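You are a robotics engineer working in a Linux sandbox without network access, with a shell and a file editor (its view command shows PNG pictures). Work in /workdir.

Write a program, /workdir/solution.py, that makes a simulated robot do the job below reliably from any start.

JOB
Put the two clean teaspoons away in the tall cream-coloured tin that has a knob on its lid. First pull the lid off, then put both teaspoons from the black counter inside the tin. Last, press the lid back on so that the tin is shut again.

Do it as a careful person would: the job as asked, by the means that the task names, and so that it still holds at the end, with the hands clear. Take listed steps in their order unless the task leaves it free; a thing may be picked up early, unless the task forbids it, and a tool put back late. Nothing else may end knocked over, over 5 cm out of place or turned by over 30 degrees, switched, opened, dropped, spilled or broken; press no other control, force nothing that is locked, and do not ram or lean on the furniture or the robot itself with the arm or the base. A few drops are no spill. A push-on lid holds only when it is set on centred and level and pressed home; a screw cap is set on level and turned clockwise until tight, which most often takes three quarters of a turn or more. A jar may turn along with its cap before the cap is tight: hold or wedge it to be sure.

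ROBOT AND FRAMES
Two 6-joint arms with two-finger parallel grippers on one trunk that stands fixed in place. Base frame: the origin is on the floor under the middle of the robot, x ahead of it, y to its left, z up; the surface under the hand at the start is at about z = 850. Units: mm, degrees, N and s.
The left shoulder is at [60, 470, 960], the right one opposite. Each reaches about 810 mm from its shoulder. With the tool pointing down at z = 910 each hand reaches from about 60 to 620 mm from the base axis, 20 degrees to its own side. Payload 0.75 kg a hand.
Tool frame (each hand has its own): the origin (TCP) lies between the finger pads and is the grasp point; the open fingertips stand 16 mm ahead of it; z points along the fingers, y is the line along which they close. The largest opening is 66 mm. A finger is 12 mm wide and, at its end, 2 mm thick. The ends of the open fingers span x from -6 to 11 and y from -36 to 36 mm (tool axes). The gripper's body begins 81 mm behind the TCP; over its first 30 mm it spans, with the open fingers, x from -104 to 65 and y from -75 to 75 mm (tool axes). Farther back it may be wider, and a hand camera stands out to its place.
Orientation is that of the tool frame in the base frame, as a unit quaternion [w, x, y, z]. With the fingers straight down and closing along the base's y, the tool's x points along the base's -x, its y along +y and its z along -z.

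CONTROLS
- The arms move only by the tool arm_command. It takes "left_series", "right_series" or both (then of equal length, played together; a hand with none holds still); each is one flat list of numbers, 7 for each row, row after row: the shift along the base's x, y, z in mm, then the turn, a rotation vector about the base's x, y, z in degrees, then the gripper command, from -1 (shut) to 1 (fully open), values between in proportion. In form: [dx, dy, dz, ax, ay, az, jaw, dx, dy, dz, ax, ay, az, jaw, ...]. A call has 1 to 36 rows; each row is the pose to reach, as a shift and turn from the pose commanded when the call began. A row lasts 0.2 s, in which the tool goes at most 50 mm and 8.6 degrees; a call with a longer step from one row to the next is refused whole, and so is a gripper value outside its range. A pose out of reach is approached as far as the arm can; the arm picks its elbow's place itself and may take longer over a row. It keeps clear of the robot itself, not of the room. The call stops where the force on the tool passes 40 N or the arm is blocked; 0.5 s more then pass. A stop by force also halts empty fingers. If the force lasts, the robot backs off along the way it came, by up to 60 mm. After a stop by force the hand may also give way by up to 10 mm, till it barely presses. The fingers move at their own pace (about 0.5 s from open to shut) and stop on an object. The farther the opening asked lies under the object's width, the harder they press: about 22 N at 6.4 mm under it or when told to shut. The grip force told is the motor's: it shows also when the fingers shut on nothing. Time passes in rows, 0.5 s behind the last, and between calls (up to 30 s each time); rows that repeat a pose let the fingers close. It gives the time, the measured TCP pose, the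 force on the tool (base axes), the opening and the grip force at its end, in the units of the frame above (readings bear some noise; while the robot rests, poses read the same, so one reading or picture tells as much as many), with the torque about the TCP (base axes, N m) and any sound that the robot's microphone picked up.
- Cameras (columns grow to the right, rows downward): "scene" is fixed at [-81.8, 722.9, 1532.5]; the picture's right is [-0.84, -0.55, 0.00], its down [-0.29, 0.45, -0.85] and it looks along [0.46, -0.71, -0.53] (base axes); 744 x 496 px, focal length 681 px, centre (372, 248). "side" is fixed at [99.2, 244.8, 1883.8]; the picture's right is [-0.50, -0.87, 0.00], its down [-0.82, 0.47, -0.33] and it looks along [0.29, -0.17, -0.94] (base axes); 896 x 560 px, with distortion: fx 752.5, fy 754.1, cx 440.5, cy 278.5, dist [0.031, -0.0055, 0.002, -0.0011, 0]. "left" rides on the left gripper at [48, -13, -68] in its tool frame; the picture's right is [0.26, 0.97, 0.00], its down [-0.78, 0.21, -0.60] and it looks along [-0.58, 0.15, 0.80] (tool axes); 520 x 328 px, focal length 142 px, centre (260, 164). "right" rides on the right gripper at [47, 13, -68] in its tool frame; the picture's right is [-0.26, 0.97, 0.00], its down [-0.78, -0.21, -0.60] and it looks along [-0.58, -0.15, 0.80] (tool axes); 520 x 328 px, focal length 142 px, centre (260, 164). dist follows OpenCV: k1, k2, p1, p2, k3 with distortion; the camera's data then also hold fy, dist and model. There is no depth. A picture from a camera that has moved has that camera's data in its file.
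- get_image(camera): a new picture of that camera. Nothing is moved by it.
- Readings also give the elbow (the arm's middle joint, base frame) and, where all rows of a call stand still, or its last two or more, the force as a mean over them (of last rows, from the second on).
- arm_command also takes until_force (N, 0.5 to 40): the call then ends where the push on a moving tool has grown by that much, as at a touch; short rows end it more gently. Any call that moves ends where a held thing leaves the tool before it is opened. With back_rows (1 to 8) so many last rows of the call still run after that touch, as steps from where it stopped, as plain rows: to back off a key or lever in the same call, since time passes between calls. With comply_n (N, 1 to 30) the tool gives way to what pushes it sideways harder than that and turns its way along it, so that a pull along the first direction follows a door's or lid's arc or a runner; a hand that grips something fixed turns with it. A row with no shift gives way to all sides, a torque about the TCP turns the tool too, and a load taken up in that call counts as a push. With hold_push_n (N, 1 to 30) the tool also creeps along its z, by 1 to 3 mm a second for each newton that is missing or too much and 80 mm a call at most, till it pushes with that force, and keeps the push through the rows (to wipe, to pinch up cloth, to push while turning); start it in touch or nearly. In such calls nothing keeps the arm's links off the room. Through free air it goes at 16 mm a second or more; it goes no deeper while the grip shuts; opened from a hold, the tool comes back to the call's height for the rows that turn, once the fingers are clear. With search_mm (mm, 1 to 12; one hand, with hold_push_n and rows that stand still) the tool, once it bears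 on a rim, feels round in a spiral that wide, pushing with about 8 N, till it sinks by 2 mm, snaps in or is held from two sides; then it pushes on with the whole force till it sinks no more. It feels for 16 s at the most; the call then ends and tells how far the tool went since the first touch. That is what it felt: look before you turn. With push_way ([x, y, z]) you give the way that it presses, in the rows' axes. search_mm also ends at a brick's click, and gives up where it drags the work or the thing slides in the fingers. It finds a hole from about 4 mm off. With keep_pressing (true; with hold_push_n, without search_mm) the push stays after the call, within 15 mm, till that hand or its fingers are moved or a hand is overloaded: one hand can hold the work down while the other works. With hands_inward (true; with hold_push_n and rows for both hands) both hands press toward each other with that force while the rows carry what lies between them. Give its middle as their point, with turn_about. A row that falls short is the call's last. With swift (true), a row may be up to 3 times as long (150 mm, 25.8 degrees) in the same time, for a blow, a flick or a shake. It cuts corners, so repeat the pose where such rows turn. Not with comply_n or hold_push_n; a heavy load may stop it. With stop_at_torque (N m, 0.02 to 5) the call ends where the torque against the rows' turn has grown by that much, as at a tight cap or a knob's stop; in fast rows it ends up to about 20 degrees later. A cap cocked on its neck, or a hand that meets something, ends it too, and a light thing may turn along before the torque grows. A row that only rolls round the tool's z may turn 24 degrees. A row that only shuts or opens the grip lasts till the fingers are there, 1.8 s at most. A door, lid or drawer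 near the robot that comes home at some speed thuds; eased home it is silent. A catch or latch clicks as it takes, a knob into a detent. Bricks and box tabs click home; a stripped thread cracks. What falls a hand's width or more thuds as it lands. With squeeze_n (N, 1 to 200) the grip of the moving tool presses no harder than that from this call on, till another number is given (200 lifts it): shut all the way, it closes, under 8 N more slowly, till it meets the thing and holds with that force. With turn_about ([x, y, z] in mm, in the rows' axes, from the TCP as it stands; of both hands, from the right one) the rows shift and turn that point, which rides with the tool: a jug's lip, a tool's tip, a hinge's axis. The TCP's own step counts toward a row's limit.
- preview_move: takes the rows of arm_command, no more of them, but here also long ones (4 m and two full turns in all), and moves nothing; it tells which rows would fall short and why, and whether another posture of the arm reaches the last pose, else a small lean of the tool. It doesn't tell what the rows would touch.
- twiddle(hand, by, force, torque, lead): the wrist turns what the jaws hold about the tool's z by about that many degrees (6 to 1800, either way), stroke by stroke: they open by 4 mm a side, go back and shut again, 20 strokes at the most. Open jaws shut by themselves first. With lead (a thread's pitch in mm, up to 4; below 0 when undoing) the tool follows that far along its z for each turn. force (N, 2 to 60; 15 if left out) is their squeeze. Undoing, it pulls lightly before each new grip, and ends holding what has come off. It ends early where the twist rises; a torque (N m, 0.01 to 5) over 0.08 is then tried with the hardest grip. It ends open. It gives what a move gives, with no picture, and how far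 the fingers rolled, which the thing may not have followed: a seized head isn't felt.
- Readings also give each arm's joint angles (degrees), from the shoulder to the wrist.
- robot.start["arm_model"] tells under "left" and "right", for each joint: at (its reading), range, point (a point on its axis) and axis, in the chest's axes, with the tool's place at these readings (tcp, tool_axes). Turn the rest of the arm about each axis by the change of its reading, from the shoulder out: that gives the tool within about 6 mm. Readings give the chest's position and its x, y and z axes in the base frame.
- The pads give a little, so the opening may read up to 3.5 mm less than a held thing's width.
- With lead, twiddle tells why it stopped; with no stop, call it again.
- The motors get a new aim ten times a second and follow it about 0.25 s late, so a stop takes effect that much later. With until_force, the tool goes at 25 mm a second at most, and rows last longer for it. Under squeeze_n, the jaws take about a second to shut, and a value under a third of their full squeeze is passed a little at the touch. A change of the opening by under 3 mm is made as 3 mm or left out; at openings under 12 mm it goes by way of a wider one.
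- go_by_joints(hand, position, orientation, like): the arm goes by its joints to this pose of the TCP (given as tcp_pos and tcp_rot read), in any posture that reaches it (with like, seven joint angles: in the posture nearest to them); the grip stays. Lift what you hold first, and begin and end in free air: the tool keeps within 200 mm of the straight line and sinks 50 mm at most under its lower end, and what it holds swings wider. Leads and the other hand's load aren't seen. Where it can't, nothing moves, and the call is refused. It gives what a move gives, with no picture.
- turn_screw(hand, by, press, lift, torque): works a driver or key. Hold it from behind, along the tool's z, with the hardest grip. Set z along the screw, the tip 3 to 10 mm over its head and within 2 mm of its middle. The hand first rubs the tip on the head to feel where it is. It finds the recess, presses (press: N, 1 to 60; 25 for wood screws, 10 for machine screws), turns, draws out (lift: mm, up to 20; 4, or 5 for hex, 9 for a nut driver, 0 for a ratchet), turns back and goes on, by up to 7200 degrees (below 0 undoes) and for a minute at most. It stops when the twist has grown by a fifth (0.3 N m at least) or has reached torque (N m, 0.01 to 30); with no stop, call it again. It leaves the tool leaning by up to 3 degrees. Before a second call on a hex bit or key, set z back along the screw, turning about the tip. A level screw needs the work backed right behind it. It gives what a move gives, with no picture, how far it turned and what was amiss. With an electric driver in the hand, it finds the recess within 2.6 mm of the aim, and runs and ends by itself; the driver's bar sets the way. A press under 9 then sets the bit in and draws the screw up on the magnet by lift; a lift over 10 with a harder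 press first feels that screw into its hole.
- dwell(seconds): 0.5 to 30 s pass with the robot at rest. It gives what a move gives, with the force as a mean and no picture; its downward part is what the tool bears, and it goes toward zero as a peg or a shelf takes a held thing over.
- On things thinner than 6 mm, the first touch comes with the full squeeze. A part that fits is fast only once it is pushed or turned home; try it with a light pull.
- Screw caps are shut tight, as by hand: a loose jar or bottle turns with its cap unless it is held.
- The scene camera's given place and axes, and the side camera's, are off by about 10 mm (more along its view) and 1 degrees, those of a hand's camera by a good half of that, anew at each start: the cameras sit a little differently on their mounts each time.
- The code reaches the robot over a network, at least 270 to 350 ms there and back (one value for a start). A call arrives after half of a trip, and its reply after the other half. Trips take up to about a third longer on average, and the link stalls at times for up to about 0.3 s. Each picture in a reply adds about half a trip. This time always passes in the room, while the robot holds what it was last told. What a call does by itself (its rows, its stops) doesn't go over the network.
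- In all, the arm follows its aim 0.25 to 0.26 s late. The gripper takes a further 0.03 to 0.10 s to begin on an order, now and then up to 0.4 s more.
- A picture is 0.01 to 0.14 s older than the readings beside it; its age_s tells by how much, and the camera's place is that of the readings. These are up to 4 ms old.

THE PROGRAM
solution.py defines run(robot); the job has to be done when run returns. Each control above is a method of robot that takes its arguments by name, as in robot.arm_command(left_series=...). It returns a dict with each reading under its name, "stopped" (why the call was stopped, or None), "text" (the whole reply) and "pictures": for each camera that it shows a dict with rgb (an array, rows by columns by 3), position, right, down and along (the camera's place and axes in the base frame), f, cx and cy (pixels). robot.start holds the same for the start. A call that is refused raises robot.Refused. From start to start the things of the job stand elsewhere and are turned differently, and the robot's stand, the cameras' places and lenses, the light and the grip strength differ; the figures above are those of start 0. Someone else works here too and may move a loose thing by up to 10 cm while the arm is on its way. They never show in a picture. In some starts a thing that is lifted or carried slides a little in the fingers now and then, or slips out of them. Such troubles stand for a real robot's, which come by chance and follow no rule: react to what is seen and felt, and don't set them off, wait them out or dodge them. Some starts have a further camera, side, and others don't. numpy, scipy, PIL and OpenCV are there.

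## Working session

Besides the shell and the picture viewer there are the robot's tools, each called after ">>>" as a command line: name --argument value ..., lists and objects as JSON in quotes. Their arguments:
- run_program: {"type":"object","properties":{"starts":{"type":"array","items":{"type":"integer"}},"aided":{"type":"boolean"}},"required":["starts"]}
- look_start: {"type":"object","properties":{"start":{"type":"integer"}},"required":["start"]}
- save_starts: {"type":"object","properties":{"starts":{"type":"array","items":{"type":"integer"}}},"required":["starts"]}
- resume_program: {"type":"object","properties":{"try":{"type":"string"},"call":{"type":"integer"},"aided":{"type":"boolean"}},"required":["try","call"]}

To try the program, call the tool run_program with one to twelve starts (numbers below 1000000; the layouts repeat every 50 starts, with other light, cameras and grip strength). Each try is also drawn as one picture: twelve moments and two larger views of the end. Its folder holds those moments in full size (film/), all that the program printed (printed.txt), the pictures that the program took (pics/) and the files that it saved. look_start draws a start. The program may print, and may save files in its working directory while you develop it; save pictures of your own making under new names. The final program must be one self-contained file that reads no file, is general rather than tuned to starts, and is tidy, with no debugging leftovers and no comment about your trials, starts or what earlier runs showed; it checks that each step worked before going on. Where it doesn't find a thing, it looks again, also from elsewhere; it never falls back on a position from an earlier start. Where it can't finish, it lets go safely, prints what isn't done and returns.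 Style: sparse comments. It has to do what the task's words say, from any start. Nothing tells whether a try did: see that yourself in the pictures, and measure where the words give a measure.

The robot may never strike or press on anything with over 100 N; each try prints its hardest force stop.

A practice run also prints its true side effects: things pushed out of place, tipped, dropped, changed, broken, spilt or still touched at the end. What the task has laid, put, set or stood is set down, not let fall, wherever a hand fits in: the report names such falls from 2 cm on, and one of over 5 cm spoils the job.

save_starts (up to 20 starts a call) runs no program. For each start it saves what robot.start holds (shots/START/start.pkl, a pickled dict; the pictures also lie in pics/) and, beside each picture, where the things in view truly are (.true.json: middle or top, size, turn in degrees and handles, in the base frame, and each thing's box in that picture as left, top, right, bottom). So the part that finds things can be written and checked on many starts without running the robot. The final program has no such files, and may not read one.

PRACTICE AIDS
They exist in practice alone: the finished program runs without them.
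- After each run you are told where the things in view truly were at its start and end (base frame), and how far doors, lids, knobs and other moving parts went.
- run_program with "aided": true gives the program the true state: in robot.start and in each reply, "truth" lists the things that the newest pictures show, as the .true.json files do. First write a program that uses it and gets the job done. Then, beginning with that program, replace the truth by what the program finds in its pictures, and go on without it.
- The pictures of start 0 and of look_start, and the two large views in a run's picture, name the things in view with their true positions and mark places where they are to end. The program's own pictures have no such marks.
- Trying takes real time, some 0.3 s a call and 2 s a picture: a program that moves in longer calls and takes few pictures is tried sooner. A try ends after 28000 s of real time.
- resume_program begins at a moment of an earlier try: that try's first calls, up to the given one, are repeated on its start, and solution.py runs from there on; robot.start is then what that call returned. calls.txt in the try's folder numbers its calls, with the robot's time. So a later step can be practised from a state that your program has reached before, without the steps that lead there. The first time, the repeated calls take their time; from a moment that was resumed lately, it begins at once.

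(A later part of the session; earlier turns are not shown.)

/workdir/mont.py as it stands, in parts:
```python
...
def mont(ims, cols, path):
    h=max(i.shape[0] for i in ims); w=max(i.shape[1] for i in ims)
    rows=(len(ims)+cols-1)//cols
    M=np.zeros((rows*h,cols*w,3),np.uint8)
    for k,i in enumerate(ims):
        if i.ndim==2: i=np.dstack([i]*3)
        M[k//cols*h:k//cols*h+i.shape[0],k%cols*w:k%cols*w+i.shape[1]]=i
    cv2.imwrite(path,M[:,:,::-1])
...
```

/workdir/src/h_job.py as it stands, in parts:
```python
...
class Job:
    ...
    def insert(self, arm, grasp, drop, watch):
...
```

View /workdir/runs/045_start1001/film.png

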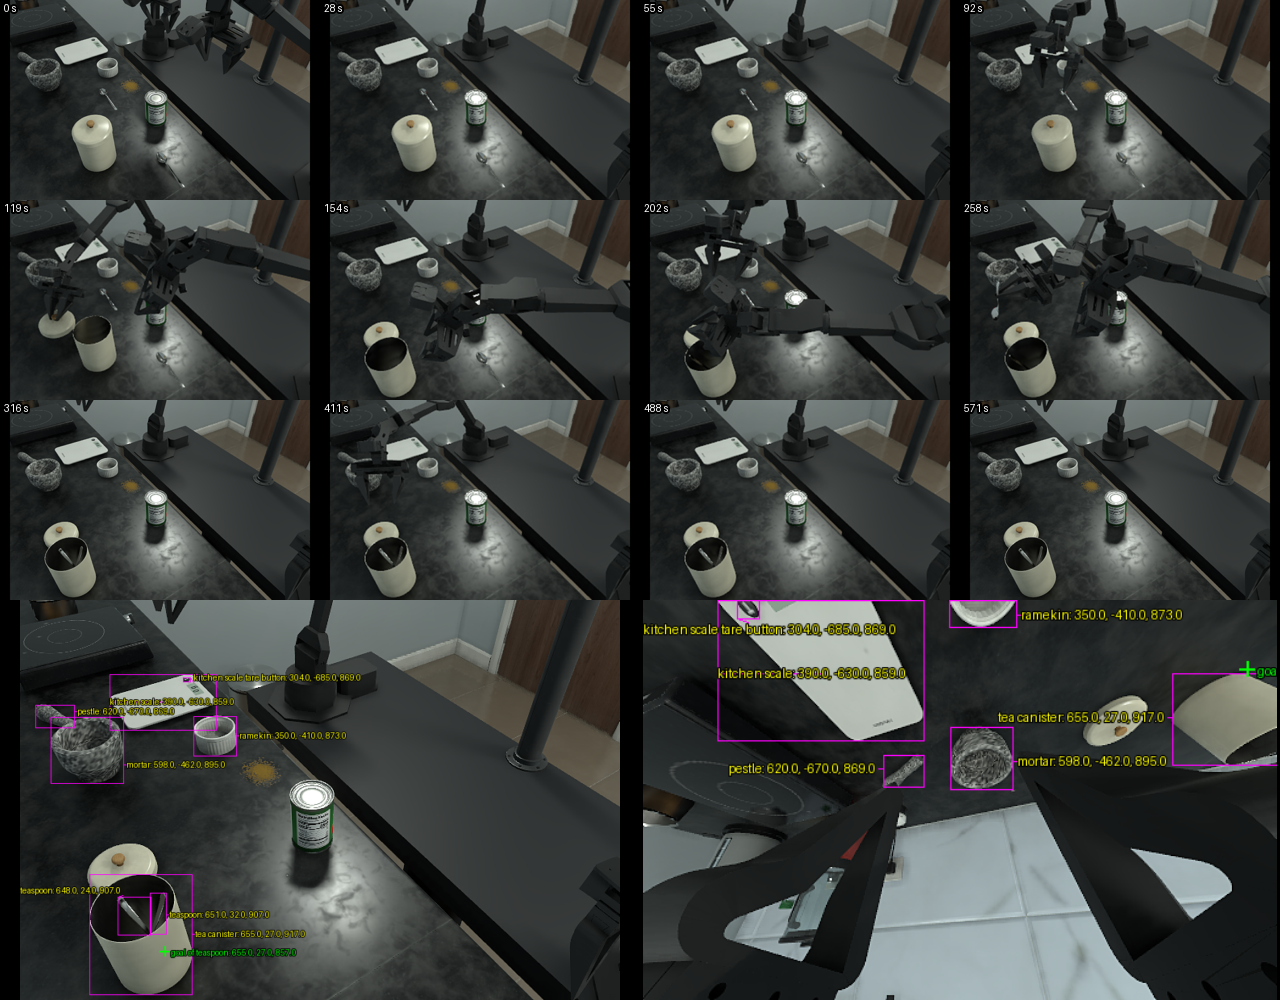

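```bash
cd /workdir; ls runs | tail -14; ls runs/045_start1000 runs/045_start1000/film; cat mont.py; diff solution.py tmp/final_a.py && echo same
```

```text
044_start343
044_start347
045_start1000
045_start1001
045_start1002
045_start1003
045_start1004
045_start1005
045_start1006
045_start1007
045_start1008
045_start1009
045_start1010
045_start1011
runs/045_start1000:
calls.txt
film
film.png
pics
printed.txt
solution.py

runs/045_start1000/film:
00_0s.png
01_25s.png
02_53s.png
03_73s.png
04_102s.png
05_131s.png
06_178s.png
07_224s.png
08_283s.png
09_337s.png
10_420s.png
11_495s.png
import pickle, sys, numpy as np, cv2
def mont(ims, cols, path):
    h=max(i.shape[0] for i in ims); w=max(i.shape[1] for i in ims)
    rows=(len(ims)+cols-1)//cols
    M=np.zeros((rows*h,cols*w,3),np.uint8)
    for k,i in enumerate(ims):
        if i.ndim==2: i=np.dstack([i]*3)
        M[k//cols*h:k//cols*h+i.shape[0],k%cols*w:k%cols*w+i.shape[1]]=i
    cv2.imwrite(path,M[:,:,::-1])
if __name__=='__main__':
    cam=sys.argv[1]; ss=[int(a) for a in sys.argv[3:]]; sc=float(sys.argv[2])
    ims=[]
    for s in ss:
        d=pickle.load(open(f'shots/{s}/start.pkl','rb'))
        i=cv2.resize(d['pictures'][cam]['rgb'],None,fx=sc,fy=sc,interpolation=cv2.INTER_AREA)
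        cv2.putText(i,str(s),(5,20),0,0.7,(255,255,0),2); ims.append(i)
    mont(ims,3,f'tmp/m_{cam}.png')
same
```

```bash
cd /workdir; cat > tmp/ends.py <<'E'
import sys, glob, cv2, numpy as np
sys.path.insert(0,'/workdir')
from mont import mont
run=sys.argv[1]
ims=[]
for d in sorted(glob.glob(f'runs/{run}_start*')):
    f=sorted(glob.glob(d+'/film/*.png'))[-1]
    i=cv2.imread(f)[:,:,::-1].copy()
    print(d,f,i.shape)
    i=cv2.resize(i,None,fx=560/i.shape[1],fy=560/i.shape[1],interpolation=cv2.INTER_AREA)
    cv2.putText(i,d.split('start')[1],(5,22),0,0.8,(255,255,0),2)
    ims.append(i)
mont(ims,3,'tmp/ends.png')
E
python3 tmp/ends.py 045
```

```text
runs/045_start1000 runs/045_start1000/film/11_495s.png (400, 640, 3)
runs/045_start1001 runs/045_start1001/film/11_571s.png (400, 640, 3)
runs/045_start1002 runs/045_start1002/film/11_366s.png (400, 640, 3)
runs/045_start1003 runs/045_start1003/film/11_341s.png (400, 640, 3)
runs/045_start1004 runs/045_start1004/film/11_428s.png (400, 640, 3)
runs/045_start1005 runs/045_start1005/film/11_341s.png (400, 640, 3)
runs/045_start1006 runs/045_start1006/film/11_351s.png (400, 640, 3)
runs/045_start1007 runs/045_start1007/film/11_357s.png (400, 640, 3)
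runs/045_start1008 runs/045_start1008/film/11_373s.png (400, 640, 3)
runs/045_start1009 runs/045_start1009/film/11_464s.png (400, 640, 3)
runs/045_start1010 runs/045_start1010/film/11_471s.png (400, 640, 3)
runs/045_start1011 runs/045_start1011/film/11_354s.png (400, 640, 3)
```

View /workdir/tmp/ends.png

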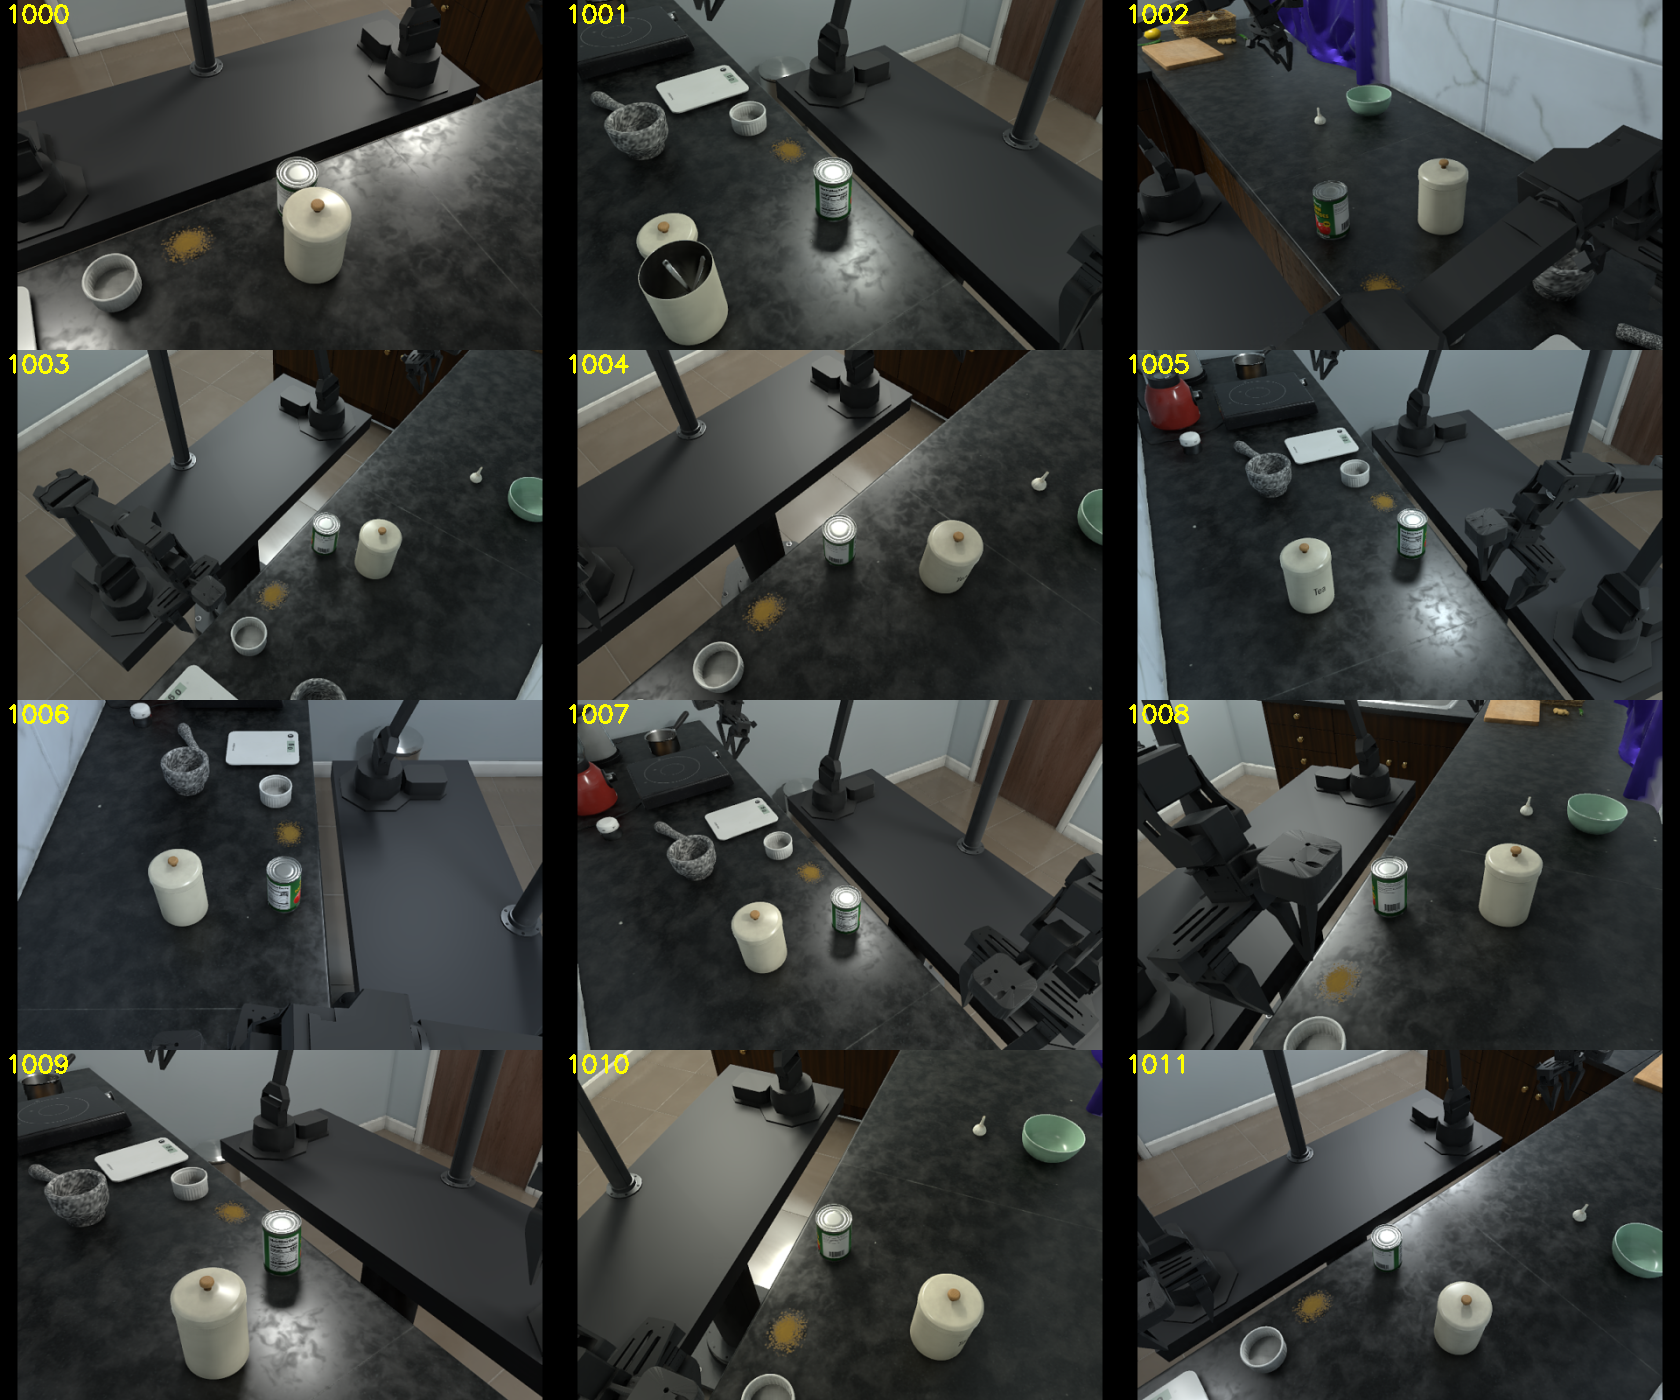

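```bash
cd /workdir; head -5 runs/045_start1000/calls.txt | cut -c1-260; for d in runs/045_*; do echo "$d: $(wc -l < $d/calls.txt) $(grep -ciE 'snap|click' $d/calls.txt) $(grep -ci 'thud' $d/calls.txt) | $(cat $d/printed.txt | tr '\n' '|' | cut -c1-300)"; done
```

```text
1 1.0 s go_by_joints
2 5.0 s arm_command
3 6.5 s arm_command
4 7.0 s get_image
5 8.8 s arm_command
runs/045_start1000: 232 0 0 | 
runs/045_start1001: 269 0 0 | Stopped: there is no way to carry the lid.|Not done: the tin is not shut.|
runs/045_start1002: 183 0 0 | 
runs/045_start1003: 182 0 0 | 
runs/045_start1004: 209 0 0 | 
runs/045_start1005: 186 0 0 | 
runs/045_start1006: 182 0 0 | 
runs/045_start1007: 189 0 0 | 
runs/045_start1008: 196 0 0 | 
runs/045_start1009: 226 0 0 | 
runs/045_start1010: 233 0 0 | 
runs/045_start1011: 182 0 0 | 
```

```bash
cd /workdir; wc -l src/*; cat src/g_plan.py
```

```text
   70 src/a_head.py
  269 src/b_arm.py
  279 src/c_view.py
   90 src/d_spoon.py
   33 src/dbg.py
  152 src/e_eye.py
  122 src/f_room.py
  336 src/g_plan.py
  528 src/h_job.py
 1879 total
@dataclass(frozen=True)
class Grasp:
    """How to pinch a spoon: how far from the handle's end, which end leads, and the fingers' lean toward that end."""

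    station: float
    bowl_first: bool
    lean: float

    def poses(self, middles, yaws):
        """The tool's poses, with the fingertips on the counter, for spoons that lie so."""
        axes = tool_axes(180 * self.bowl_first, -self.lean)
        p = [self.station - SPOON_LENGTH / 2, 0.0, 0.0] - axes @ (FINGERTIP - [0.1 * self.lean, 0.0, 0.0])
        p[2] = -(finger_hull(0.0, 1)[:4] @ axes[2]).min()
        turns = turn(np.multiply.outer(yaws, UP))
        return middles + turns @ p, turns @ axes

    def pose(self, spoon):
        return self.poses(spoon.middle, spoon.yaw)

    def load(self):
        """The held spoon's spine in the tool frame, the leading end first."""
        spoon = Spoon(np.zeros(3), 0.0)
        p, axes = self.pose(spoon)
        return ((spoon.spine() - p) @ axes)[::-1 if self.bowl_first else 1]

    @property
    def release(self):
        """The opening through which the trailing end can slide."""
        return 22.0 if self.bowl_first else 44.0

    @property
    def cost(self):
        return 0.2 * abs(self.lean) + 0.5 * abs(self.station - 50) + 25 * (self.station < 45)


GRASPS = [Grasp(*values) for values in itertools.product((45, 56, 68, 78, 87), (True, False),
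                                                         (-36, -30, -24, -12, 0, 12, 24, 30, 36))]
GRASPS.append(Grasp(38, True, 36))  # reaches farthest, but has little to pinch


@dataclass
class Drop:
    """A straight way into the tin: the tool's places at its two ends, from the middle of the rim."""

    entry: np.ndarray
    end: np.ndarray
    axes: np.ndarray
    cost: float


@dataclass
class Pick:
    """The next move of a spoon: into the tin, or to a stage on the counter from which it can go in."""

    cost: float
    arm: Arm
    grasp: Grasp
    stage: Spoon = None


@dataclass
class Carry:
    """A hold on the lid's knob: the fingers' tilt, and how far they are swung aside at its spot on the counter."""

    cost: float
    arm: Arm
    tilt: float
    swing: float
    spot: np.ndarray


def knob_pose(arm, knob, tilt, swing=0.0):
    axes = tool_axes(arm.azimuth(knob) + swing, tilt)
    return knob - axes @ [3.0, 0.0, 2.0 + 0.12 * max(48 - tilt, 0)], axes


def over(arm, p, rise):
    """A place over another; a high one lies a little toward the shoulder, to stay in reach."""
    return p + rise * UP - 0.5 * max(rise - 35, 0) * heading(arm.azimuth(p))


def tightness(gap):
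    return np.where(gap > 3, 2 * np.maximum(26 - gap, 0) + 6 * np.maximum(12 - gap, 0), np.inf)


def squeeze(gap):
    return 2 * tightness(gap) + np.maximum(48 - gap, 0)


class Planner:
    """Finds poses and ways that the arms reach without touching anything."""

    DETOUR = 55.0
    TILTS, SWINGS = range(36, 61, 3), range(-45, 46, 15)  # of the fingers on the knob

    def __init__(self, arms, eyes, room):
        self.arms, self.eyes, self.room = arms, eyes, room
        self.misses = []  # grasps that have failed, and where

    def other(self, arm):
        return self.arms[arm is self.arms[0]]

    def arm_gap(self, arm, points):
        """Distance from the other arm."""
        other = self.other(arm)
        elbow, wrist = other.chain.links(other.p, other.axes)
        palm = other.p - 50 * other.axes[:, 2]
        return np.minimum(rod_gap(points, elbow, wrist) - 55, rod_gap(points, wrist, palm) - 90)

    def gaps(self, arm, p, axes):
        """For tool poses: how near the forearm, the hand and its load each come to each kind of obstacle."""
        elbow, wrist = arm.chain.links(p, axes)
        gaps = [self.room.gap(0.3 * elbow + 0.7 * wrist) - 40]
        for part in (HAND, np.vstack([finger_points(arm.opening), arm.load])):
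            points = placed(part, p, axes)
            gaps += [gap.min(-1) for gap in (self.room.clutter_gap(points), self.room.tin_gap(points),
                                             points[..., 2] - COUNTER, self.arm_gap(arm, points))]
        return np.stack(gaps, -1)

    def crowded(self, arm, p, axes):
        """Whether the other arm is near the way to a pose."""
        places, turns = arm.chain.forward(np.linspace(arm.q, arm.chain.inverse(p, axes), 8)[1:])
        points = placed(np.vstack([HAND, arm.load]), np.array([places, places + 80 * UP]), turns)
        return self.arm_gap(arm, points).min() < 20

    @staticmethod
    def raised(arm, q, height):
        """A posture lifted to a height: straight up if that is in easy reach, else back toward the shoulder."""
        p, axes = arm.chain.forward(q)
        rise = max(height - p[2], 0.0)
        places = p + rise * (UP - np.multiply.outer([0.0, 0.25, 0.5], heading(arm.azimuth(p))))
        places = places[arm.chain.reaches(places, axes, reserve=1.0)]
        if len(places):
            return arm.chain.inverse(places[np.argmin(arm.chain.stretch(places, axes))], axes)
        swung = q + rise * np.array([0, -0.1, 0, 0, 0.1, 0])
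        return np.clip(swung, Chain.LOWEST - Chain.RESERVE, Chain.HIGHEST + Chain.RESERVE)

    def route(self, arm, p, axes, pace):
        """Postures from the present one to a pose, over an arch as high as needed."""
        start, goal, routes = arm.q, arm.chain.inverse(p, axes), []
        for height in (0, *range(960, 1300, 30)):
            corners = np.vstack([start, self.raised(arm, start, height), self.raised(arm, goal, height), goal])
            legs = np.abs(np.diff(corners, axis=0) / [1, 1, 1.4, 1.8, 1.8, 1.8]).max(1)
            lengths = np.append(0, np.cumsum(legs + 1e-6))
            parts = np.linspace(0, 1, math.ceil(1.3 * lengths[-1] / pace) + 2)
            parts -= 0.42 * np.sin(2 * np.pi * parts) / (2 * np.pi)
            path = np.column_stack([np.interp(parts * lengths[-1], lengths, column) for column in corners.T])
            places, turns = arm.chain.forward(path)
            gaps = self.gaps(arm, places, turns)
            needed = [gaps[end] - 5 + 0.25 * np.linalg.norm(places - places[end], axis=1)[:, None] for end in (0, -1)]
            spare = (gaps - np.minimum(28, np.minimum(*needed))).min()
            if spare >= 0:
                return path[1:]
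            routes.append((spare, path[1:]))
        spare, path = max(routes, key=lambda route: route[0] - 0.05 * len(route[1]))
        log("  tight route", spare, self.gaps(arm, *arm.chain.forward(path)).min(0).clip(max=99).round().tolist())  #D
        if spare < -18:
            raise Failure(f"no free way for the {arm.side} hand")
        return path

    def vantage(self, arm, target, swing=0.0, nearest=235):
        """A pose from which the hand's camera sees a place just past the fingertips."""
        azimuth = arm.azimuth(target) + swing
        for distance, dip in itertools.product(range(nearest, 600, 20), (44, 36, 52, 28, 62)):
            axes = tool_axes(azimuth, 80 - dip)
            camera = target - distance * tool_axes(azimuth, 90 - dip)[:, 2]
            p = camera - axes @ self.eyes.mounts[arm.side][0]
            if arm.chain.reaches(p, axes) and self.gaps(arm, p, axes).min() > 35:
                return p, axes
        raise Failure(f"the {arm.side} hand finds no place to look from")

    def tin_holds(self):
        """The arms and tilts of the fingers with which the lid can be worked over the tin, and their costs."""
        knob, holds = self.room.tin + KNOB_RISE * UP, {}
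        for arm, tilt in itertools.product(self.arms, self.TILTS):
            high = knob_pose(arm, knob + 28 * UP, tilt)
            if arm.chain.reaches(*high, reserve=0.7):
                holds[arm, tilt] = 3 * arm.chain.stretch(*high) + 1.5 * abs(tilt - 48)
        return holds

    def knob_costs(self, arm, tilt, spots):
        """How poor a hold is for a lid at these spots on the counter, with a row for each swing of the fingers."""
        costs = np.full((len(self.SWINGS), len(spots)), np.inf)
        for row, swing in zip(costs, self.SWINGS):
            p, axes = knob_pose(arm, spots + KNOB_RISE * UP, tilt, swing)
            places = np.array([p, p + 70 * UP, p - 70 * axes[..., 2] + 10 * UP, p + 20 * heading(arm.azimuth(p))])
            usable = arm.chain.reaches(places, axes).all(0)
            places, axes = places[:, usable], axes[usable]
            points = placed(HAND, places[:3], axes)
            gaps = np.minimum(self.room.clutter_gap(points), post_gap(points, self.room.tin, TIN_RADIUS, RIM))
            row[usable] = squeeze(gaps.min((0, 2))) + 2 * arm.chain.stretch(places, axes).max(0) + 0.15 * abs(swing)
        return costs

    def closing_costs(self, spots):
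        """How hard it is to take the lid from each of these spots to the tin."""
        costs = [self.knob_costs(*hold, spots).min(0) + cost for hold, cost in self.tin_holds().items()]
        return np.min([np.full(len(spots), np.inf), *costs], axis=0)

    def carry(self, holds, spots, costs=0.0):
        """The best of these holds and of these spots for the lid, where both have costs of their own."""
        carries = []
        for (arm, tilt), cost in holds.items():
            total = self.knob_costs(arm, tilt, spots) + costs + cost
            swing, spot = np.unravel_index(total.argmin(), total.shape)
            carries.append(Carry(total.min(), arm, tilt, self.SWINGS[swing], spots[spot]))
        best = min(carries, key=lambda carry: carry.cost, default=None)
        if best is None or best.cost == np.inf:
            raise Failure("there is no way to carry the lid")
        return best

    def lid_spots(self, spoons):
        """Bare places for the lid, and their costs: best near the tin, but out of the way of the spoons."""
        tin, spots = self.room.tin, self.room.spots(3)
        spots = spots[self.room.bare(spots) > 68]
        if not len(spots):
            raise Failure("there is no free place for the lid")
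        front = min([tin[0]] + [spoon.middle[0] + 60 for spoon in spoons])
        shaft = revolve([(LID_RADIUS, rise) for rise in (20.0, 55.0, 90.0)])
        costs = squeeze(self.room.gap(spots[:, None] + shaft).min(1)) + 0.1 * flat_distance(spots, tin)
        costs += 0.5 * np.maximum(100 - self.room.bare(spots), 0) + np.maximum(front - spots[:, 0], 0)
        for spoon in spoons:
            costs += 0.6 * np.maximum(190 - flat_distance(spots, spoon.middle), 0)
        return spots, costs

    def lid_removal(self, spoons):
        return self.carry(self.tin_holds(), *self.lid_spots(spoons))

    def lid_return(self):
        return self.carry(self.tin_holds(), self.room.lid[None])

    def lid_rest(self, spoons, held):
        """Where to lay the lid that is in a hand, if possible so that it can be taken to the tin again."""
        hold, (spots, costs) = (held.arm, held.tilt), self.lid_spots(spoons)
        if hold not in self.tin_holds():
            costs += np.minimum(self.closing_costs(spots), 1000)
        return self.carry({hold: 0.0}, spots, costs)

    def lid_relay(self, spoons):
        """The hold with which to bring the lid to a place from which it can be taken to the tin."""
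        spots, costs = self.lid_spots(spoons)
        costs += self.closing_costs(spots)
        holds = itertools.product(self.arms, self.TILTS)
        return self.carry({hold: (self.knob_costs(*hold, spots) + costs).min() for hold in holds}, self.room.lid[None])

    def grasp_costs(self, arm, grasp, middles, yaws):
        """How poor a grasp is for each of these spoons; infinite where it or the way down to it is barred."""
        p, axes = grasp.poses(middles, yaws)
        places = np.array([over(arm, p, rise) for rise in (-12, 0, 35, 70, 100)])
        usable = arm.chain.reaches(places, axes).all(0)
        places, axes = places[1:, usable], axes[usable]
        fingers = placed(finger_points(SPOON_OPENING), places, axes)
        near = np.where(fingers[..., 2] > COUNTER + 50, self.room.gap(fingers), self.room.tin_gap(fingers))
        hand = placed(HAND, places, axes)
        near = np.minimum(near.min(-1), np.minimum(self.room.gap(hand), hand[..., 2] - COUNTER).min(-1))
        costs = np.full(len(p), np.inf)
        costs[usable] = tightness(near.min(0))
        misses = sum(flat_distance(middles, place) < 25 for missed, place in self.misses if missed == grasp)
        return costs + grasp.cost + 40 * misses

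    def drop(self, arm, grasp):
        """The way into the tin that lets the spoon go low, and so slanted that it settles under the rim."""
        tin, load = self.room.tin, grasp.load()
        spine = load[0] - load[-1]
        slant, foot, height, back, swing = grid([-32, -25, -18, *range(18, 54, 7)], np.arange(0.0, 29, 7),
                                                np.arange(35.0, 106, 7), [0.0, 0.35, 0.7, 1.0],
                                                [-17, -8, 0, 8, 17]).reshape(-1, 5).T
        foot = foot * np.sign(slant)
        mouth = foot - back * np.tan(np.radians(slant)) * (TIN_HEIGHT + 18 - height)
        turns = turn((arm.azimuth(tin) + swing)[:, None] * UP)
        pitch = math.degrees(math.atan2(spine[2], spine[0])) - slant
        ahead, axes = turns[..., 0], turns @ turn(pitch[:, None] * heading(90)) @ tool_axes(0, 90)
        end = foot[:, None] * ahead + (height - TIN_HEIGHT)[:, None] * UP - axes @ load[0]
        entry = mouth[:, None] * ahead + 18 * UP - axes @ load[0]
        weight = np.linalg.norm((end + axes @ load[5 if grasp.bowl_first else 9])[:, :2], axis=1)
        cost = (0.6 * height + 0.7 * np.abs(mouth) + 1.5 * np.maximum(21 - np.abs(foot), 0) + 0.3 * np.abs(swing)
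                + 2 * np.maximum(weight - 20, 0) + 25 * (not grasp.bowl_first))
        ends = tin + np.array([entry, end])
        usable = (np.abs(mouth) < 28) & (weight < 40) & arm.chain.reaches(ends, axes, reserve=0.8).all(0)
        ends, axes = ends[:, usable], axes[usable]
        inside = placed(np.vstack([finger_points(grasp.release), load]), ends[1], axes)
        gap = self.room.tin_gap(inside, hollow=True).min(1)
        stretch = np.maximum(Chain.LOWEST - arm.chain.inverse(ends, axes), 0).max((0, 2))
        cost = cost[usable] + 3 * np.maximum(19 - gap, 0) + 7 * stretch
        for k in sorted(np.flatnonzero(gap > 11), key=lambda k: cost[k]):
            if self.room.gap(placed(HAND, np.linspace(*ends[:, k], 3), axes[k])).min() > 12:
                return Drop(*(ends[:, k] - tin), axes[k], cost[k])
        return None

    def pick(self, spoon, others, detour=True):
        """The cheapest way to get a spoon into the tin, at once or after laying it down elsewhere."""
        drops = {(arm, grasp): drop.cost for arm in self.arms for grasp in GRASPS
                 if grasp.lean >= 0 and (drop := self.drop(arm, grasp))}
        here = {(arm, grasp): self.grasp_costs(arm, grasp, spoon.middle[None], [spoon.yaw])[0]
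                for arm in self.arms for grasp in GRASPS}
        picks = [Pick(here[key] + cost, *key) for key, cost in drops.items()]
        if detour and drops and min(pick.cost for pick in picks) > min(drops.values()) + self.DETOUR:
            picks += self.detours(spoon, others, here, drops)
        best = min(picks, key=lambda pick: pick.cost, default=None)
        if best is None or best.cost == np.inf:
            raise Failure("there is no way to get a teaspoon into the tin")
        return best

    def stages(self, spoon, others):
        """Middles and yaws at which the spoon could lie on the counter."""
        spots = self.room.spots(4)
        spots = spots[np.linalg.norm(spots - spoon.middle, axis=1) < 450]
        middles, yaws = np.repeat(spots, 18, axis=0), np.tile(np.arange(0.0, 360, 20), len(spots))
        spines = placed(Spoon(np.zeros(3), 0.0).spine()[::2], middles, turn(yaws[:, None] * UP))
        vacated = rod_gap(spines, spoon.place(0), spoon.place(SPOON_LENGTH)) < 55
        free = (vacated | (self.room.bare(spines) > 28)) & (self.room.gap(spines + 40 * UP) > 22)
        for other in others:
            free &= rod_gap(spines, other.place(0), other.place(SPOON_LENGTH)) > 70
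        return middles[free.all(1)], yaws[free.all(1)]

    def put_back(self, arm, grasp, spoon, others):
        """A stage near the place from which the held spoon was taken."""
        middles, yaws = self.stages(spoon, others)
        costs = self.grasp_costs(arm, grasp, middles, yaws) + 0.2 * flat_distance(middles, spoon.middle)
        if not np.isfinite(costs).any():
            raise Failure("there is no free place for a teaspoon")
        best = np.argmin(costs + 0.2 * np.abs(wrap(yaws - spoon.yaw)))
        return Spoon(middles[best], yaws[best])

    def detours(self, spoon, others, here, drops):
        middles, yaws = self.stages(spoon, others)
        onward = np.full(len(yaws), np.inf)
        for arm in self.arms:
            for key in sorted((key for key in drops if key[0] is arm), key=lambda key: drops[key] + key[1].cost)[:5]:
                onward = np.minimum(onward, self.grasp_costs(*key, middles, yaws) + drops[key])
        middles, yaws, onward = (column[np.isfinite(onward)] for column in (middles, yaws, onward))
        onward += self.DETOUR + 0.03 * np.linalg.norm(middles - spoon.middle, axis=1)
        picks = []
        for key in sorted(here, key=here.get)[:14] if len(onward) else []:
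            costs = here[key] + self.grasp_costs(*key, middles, yaws) - key[1].cost + onward
            picks.append(Pick(costs.min(), *key, Spoon(middles[costs.argmin()], yaws[costs.argmin()])))
        return picks
```

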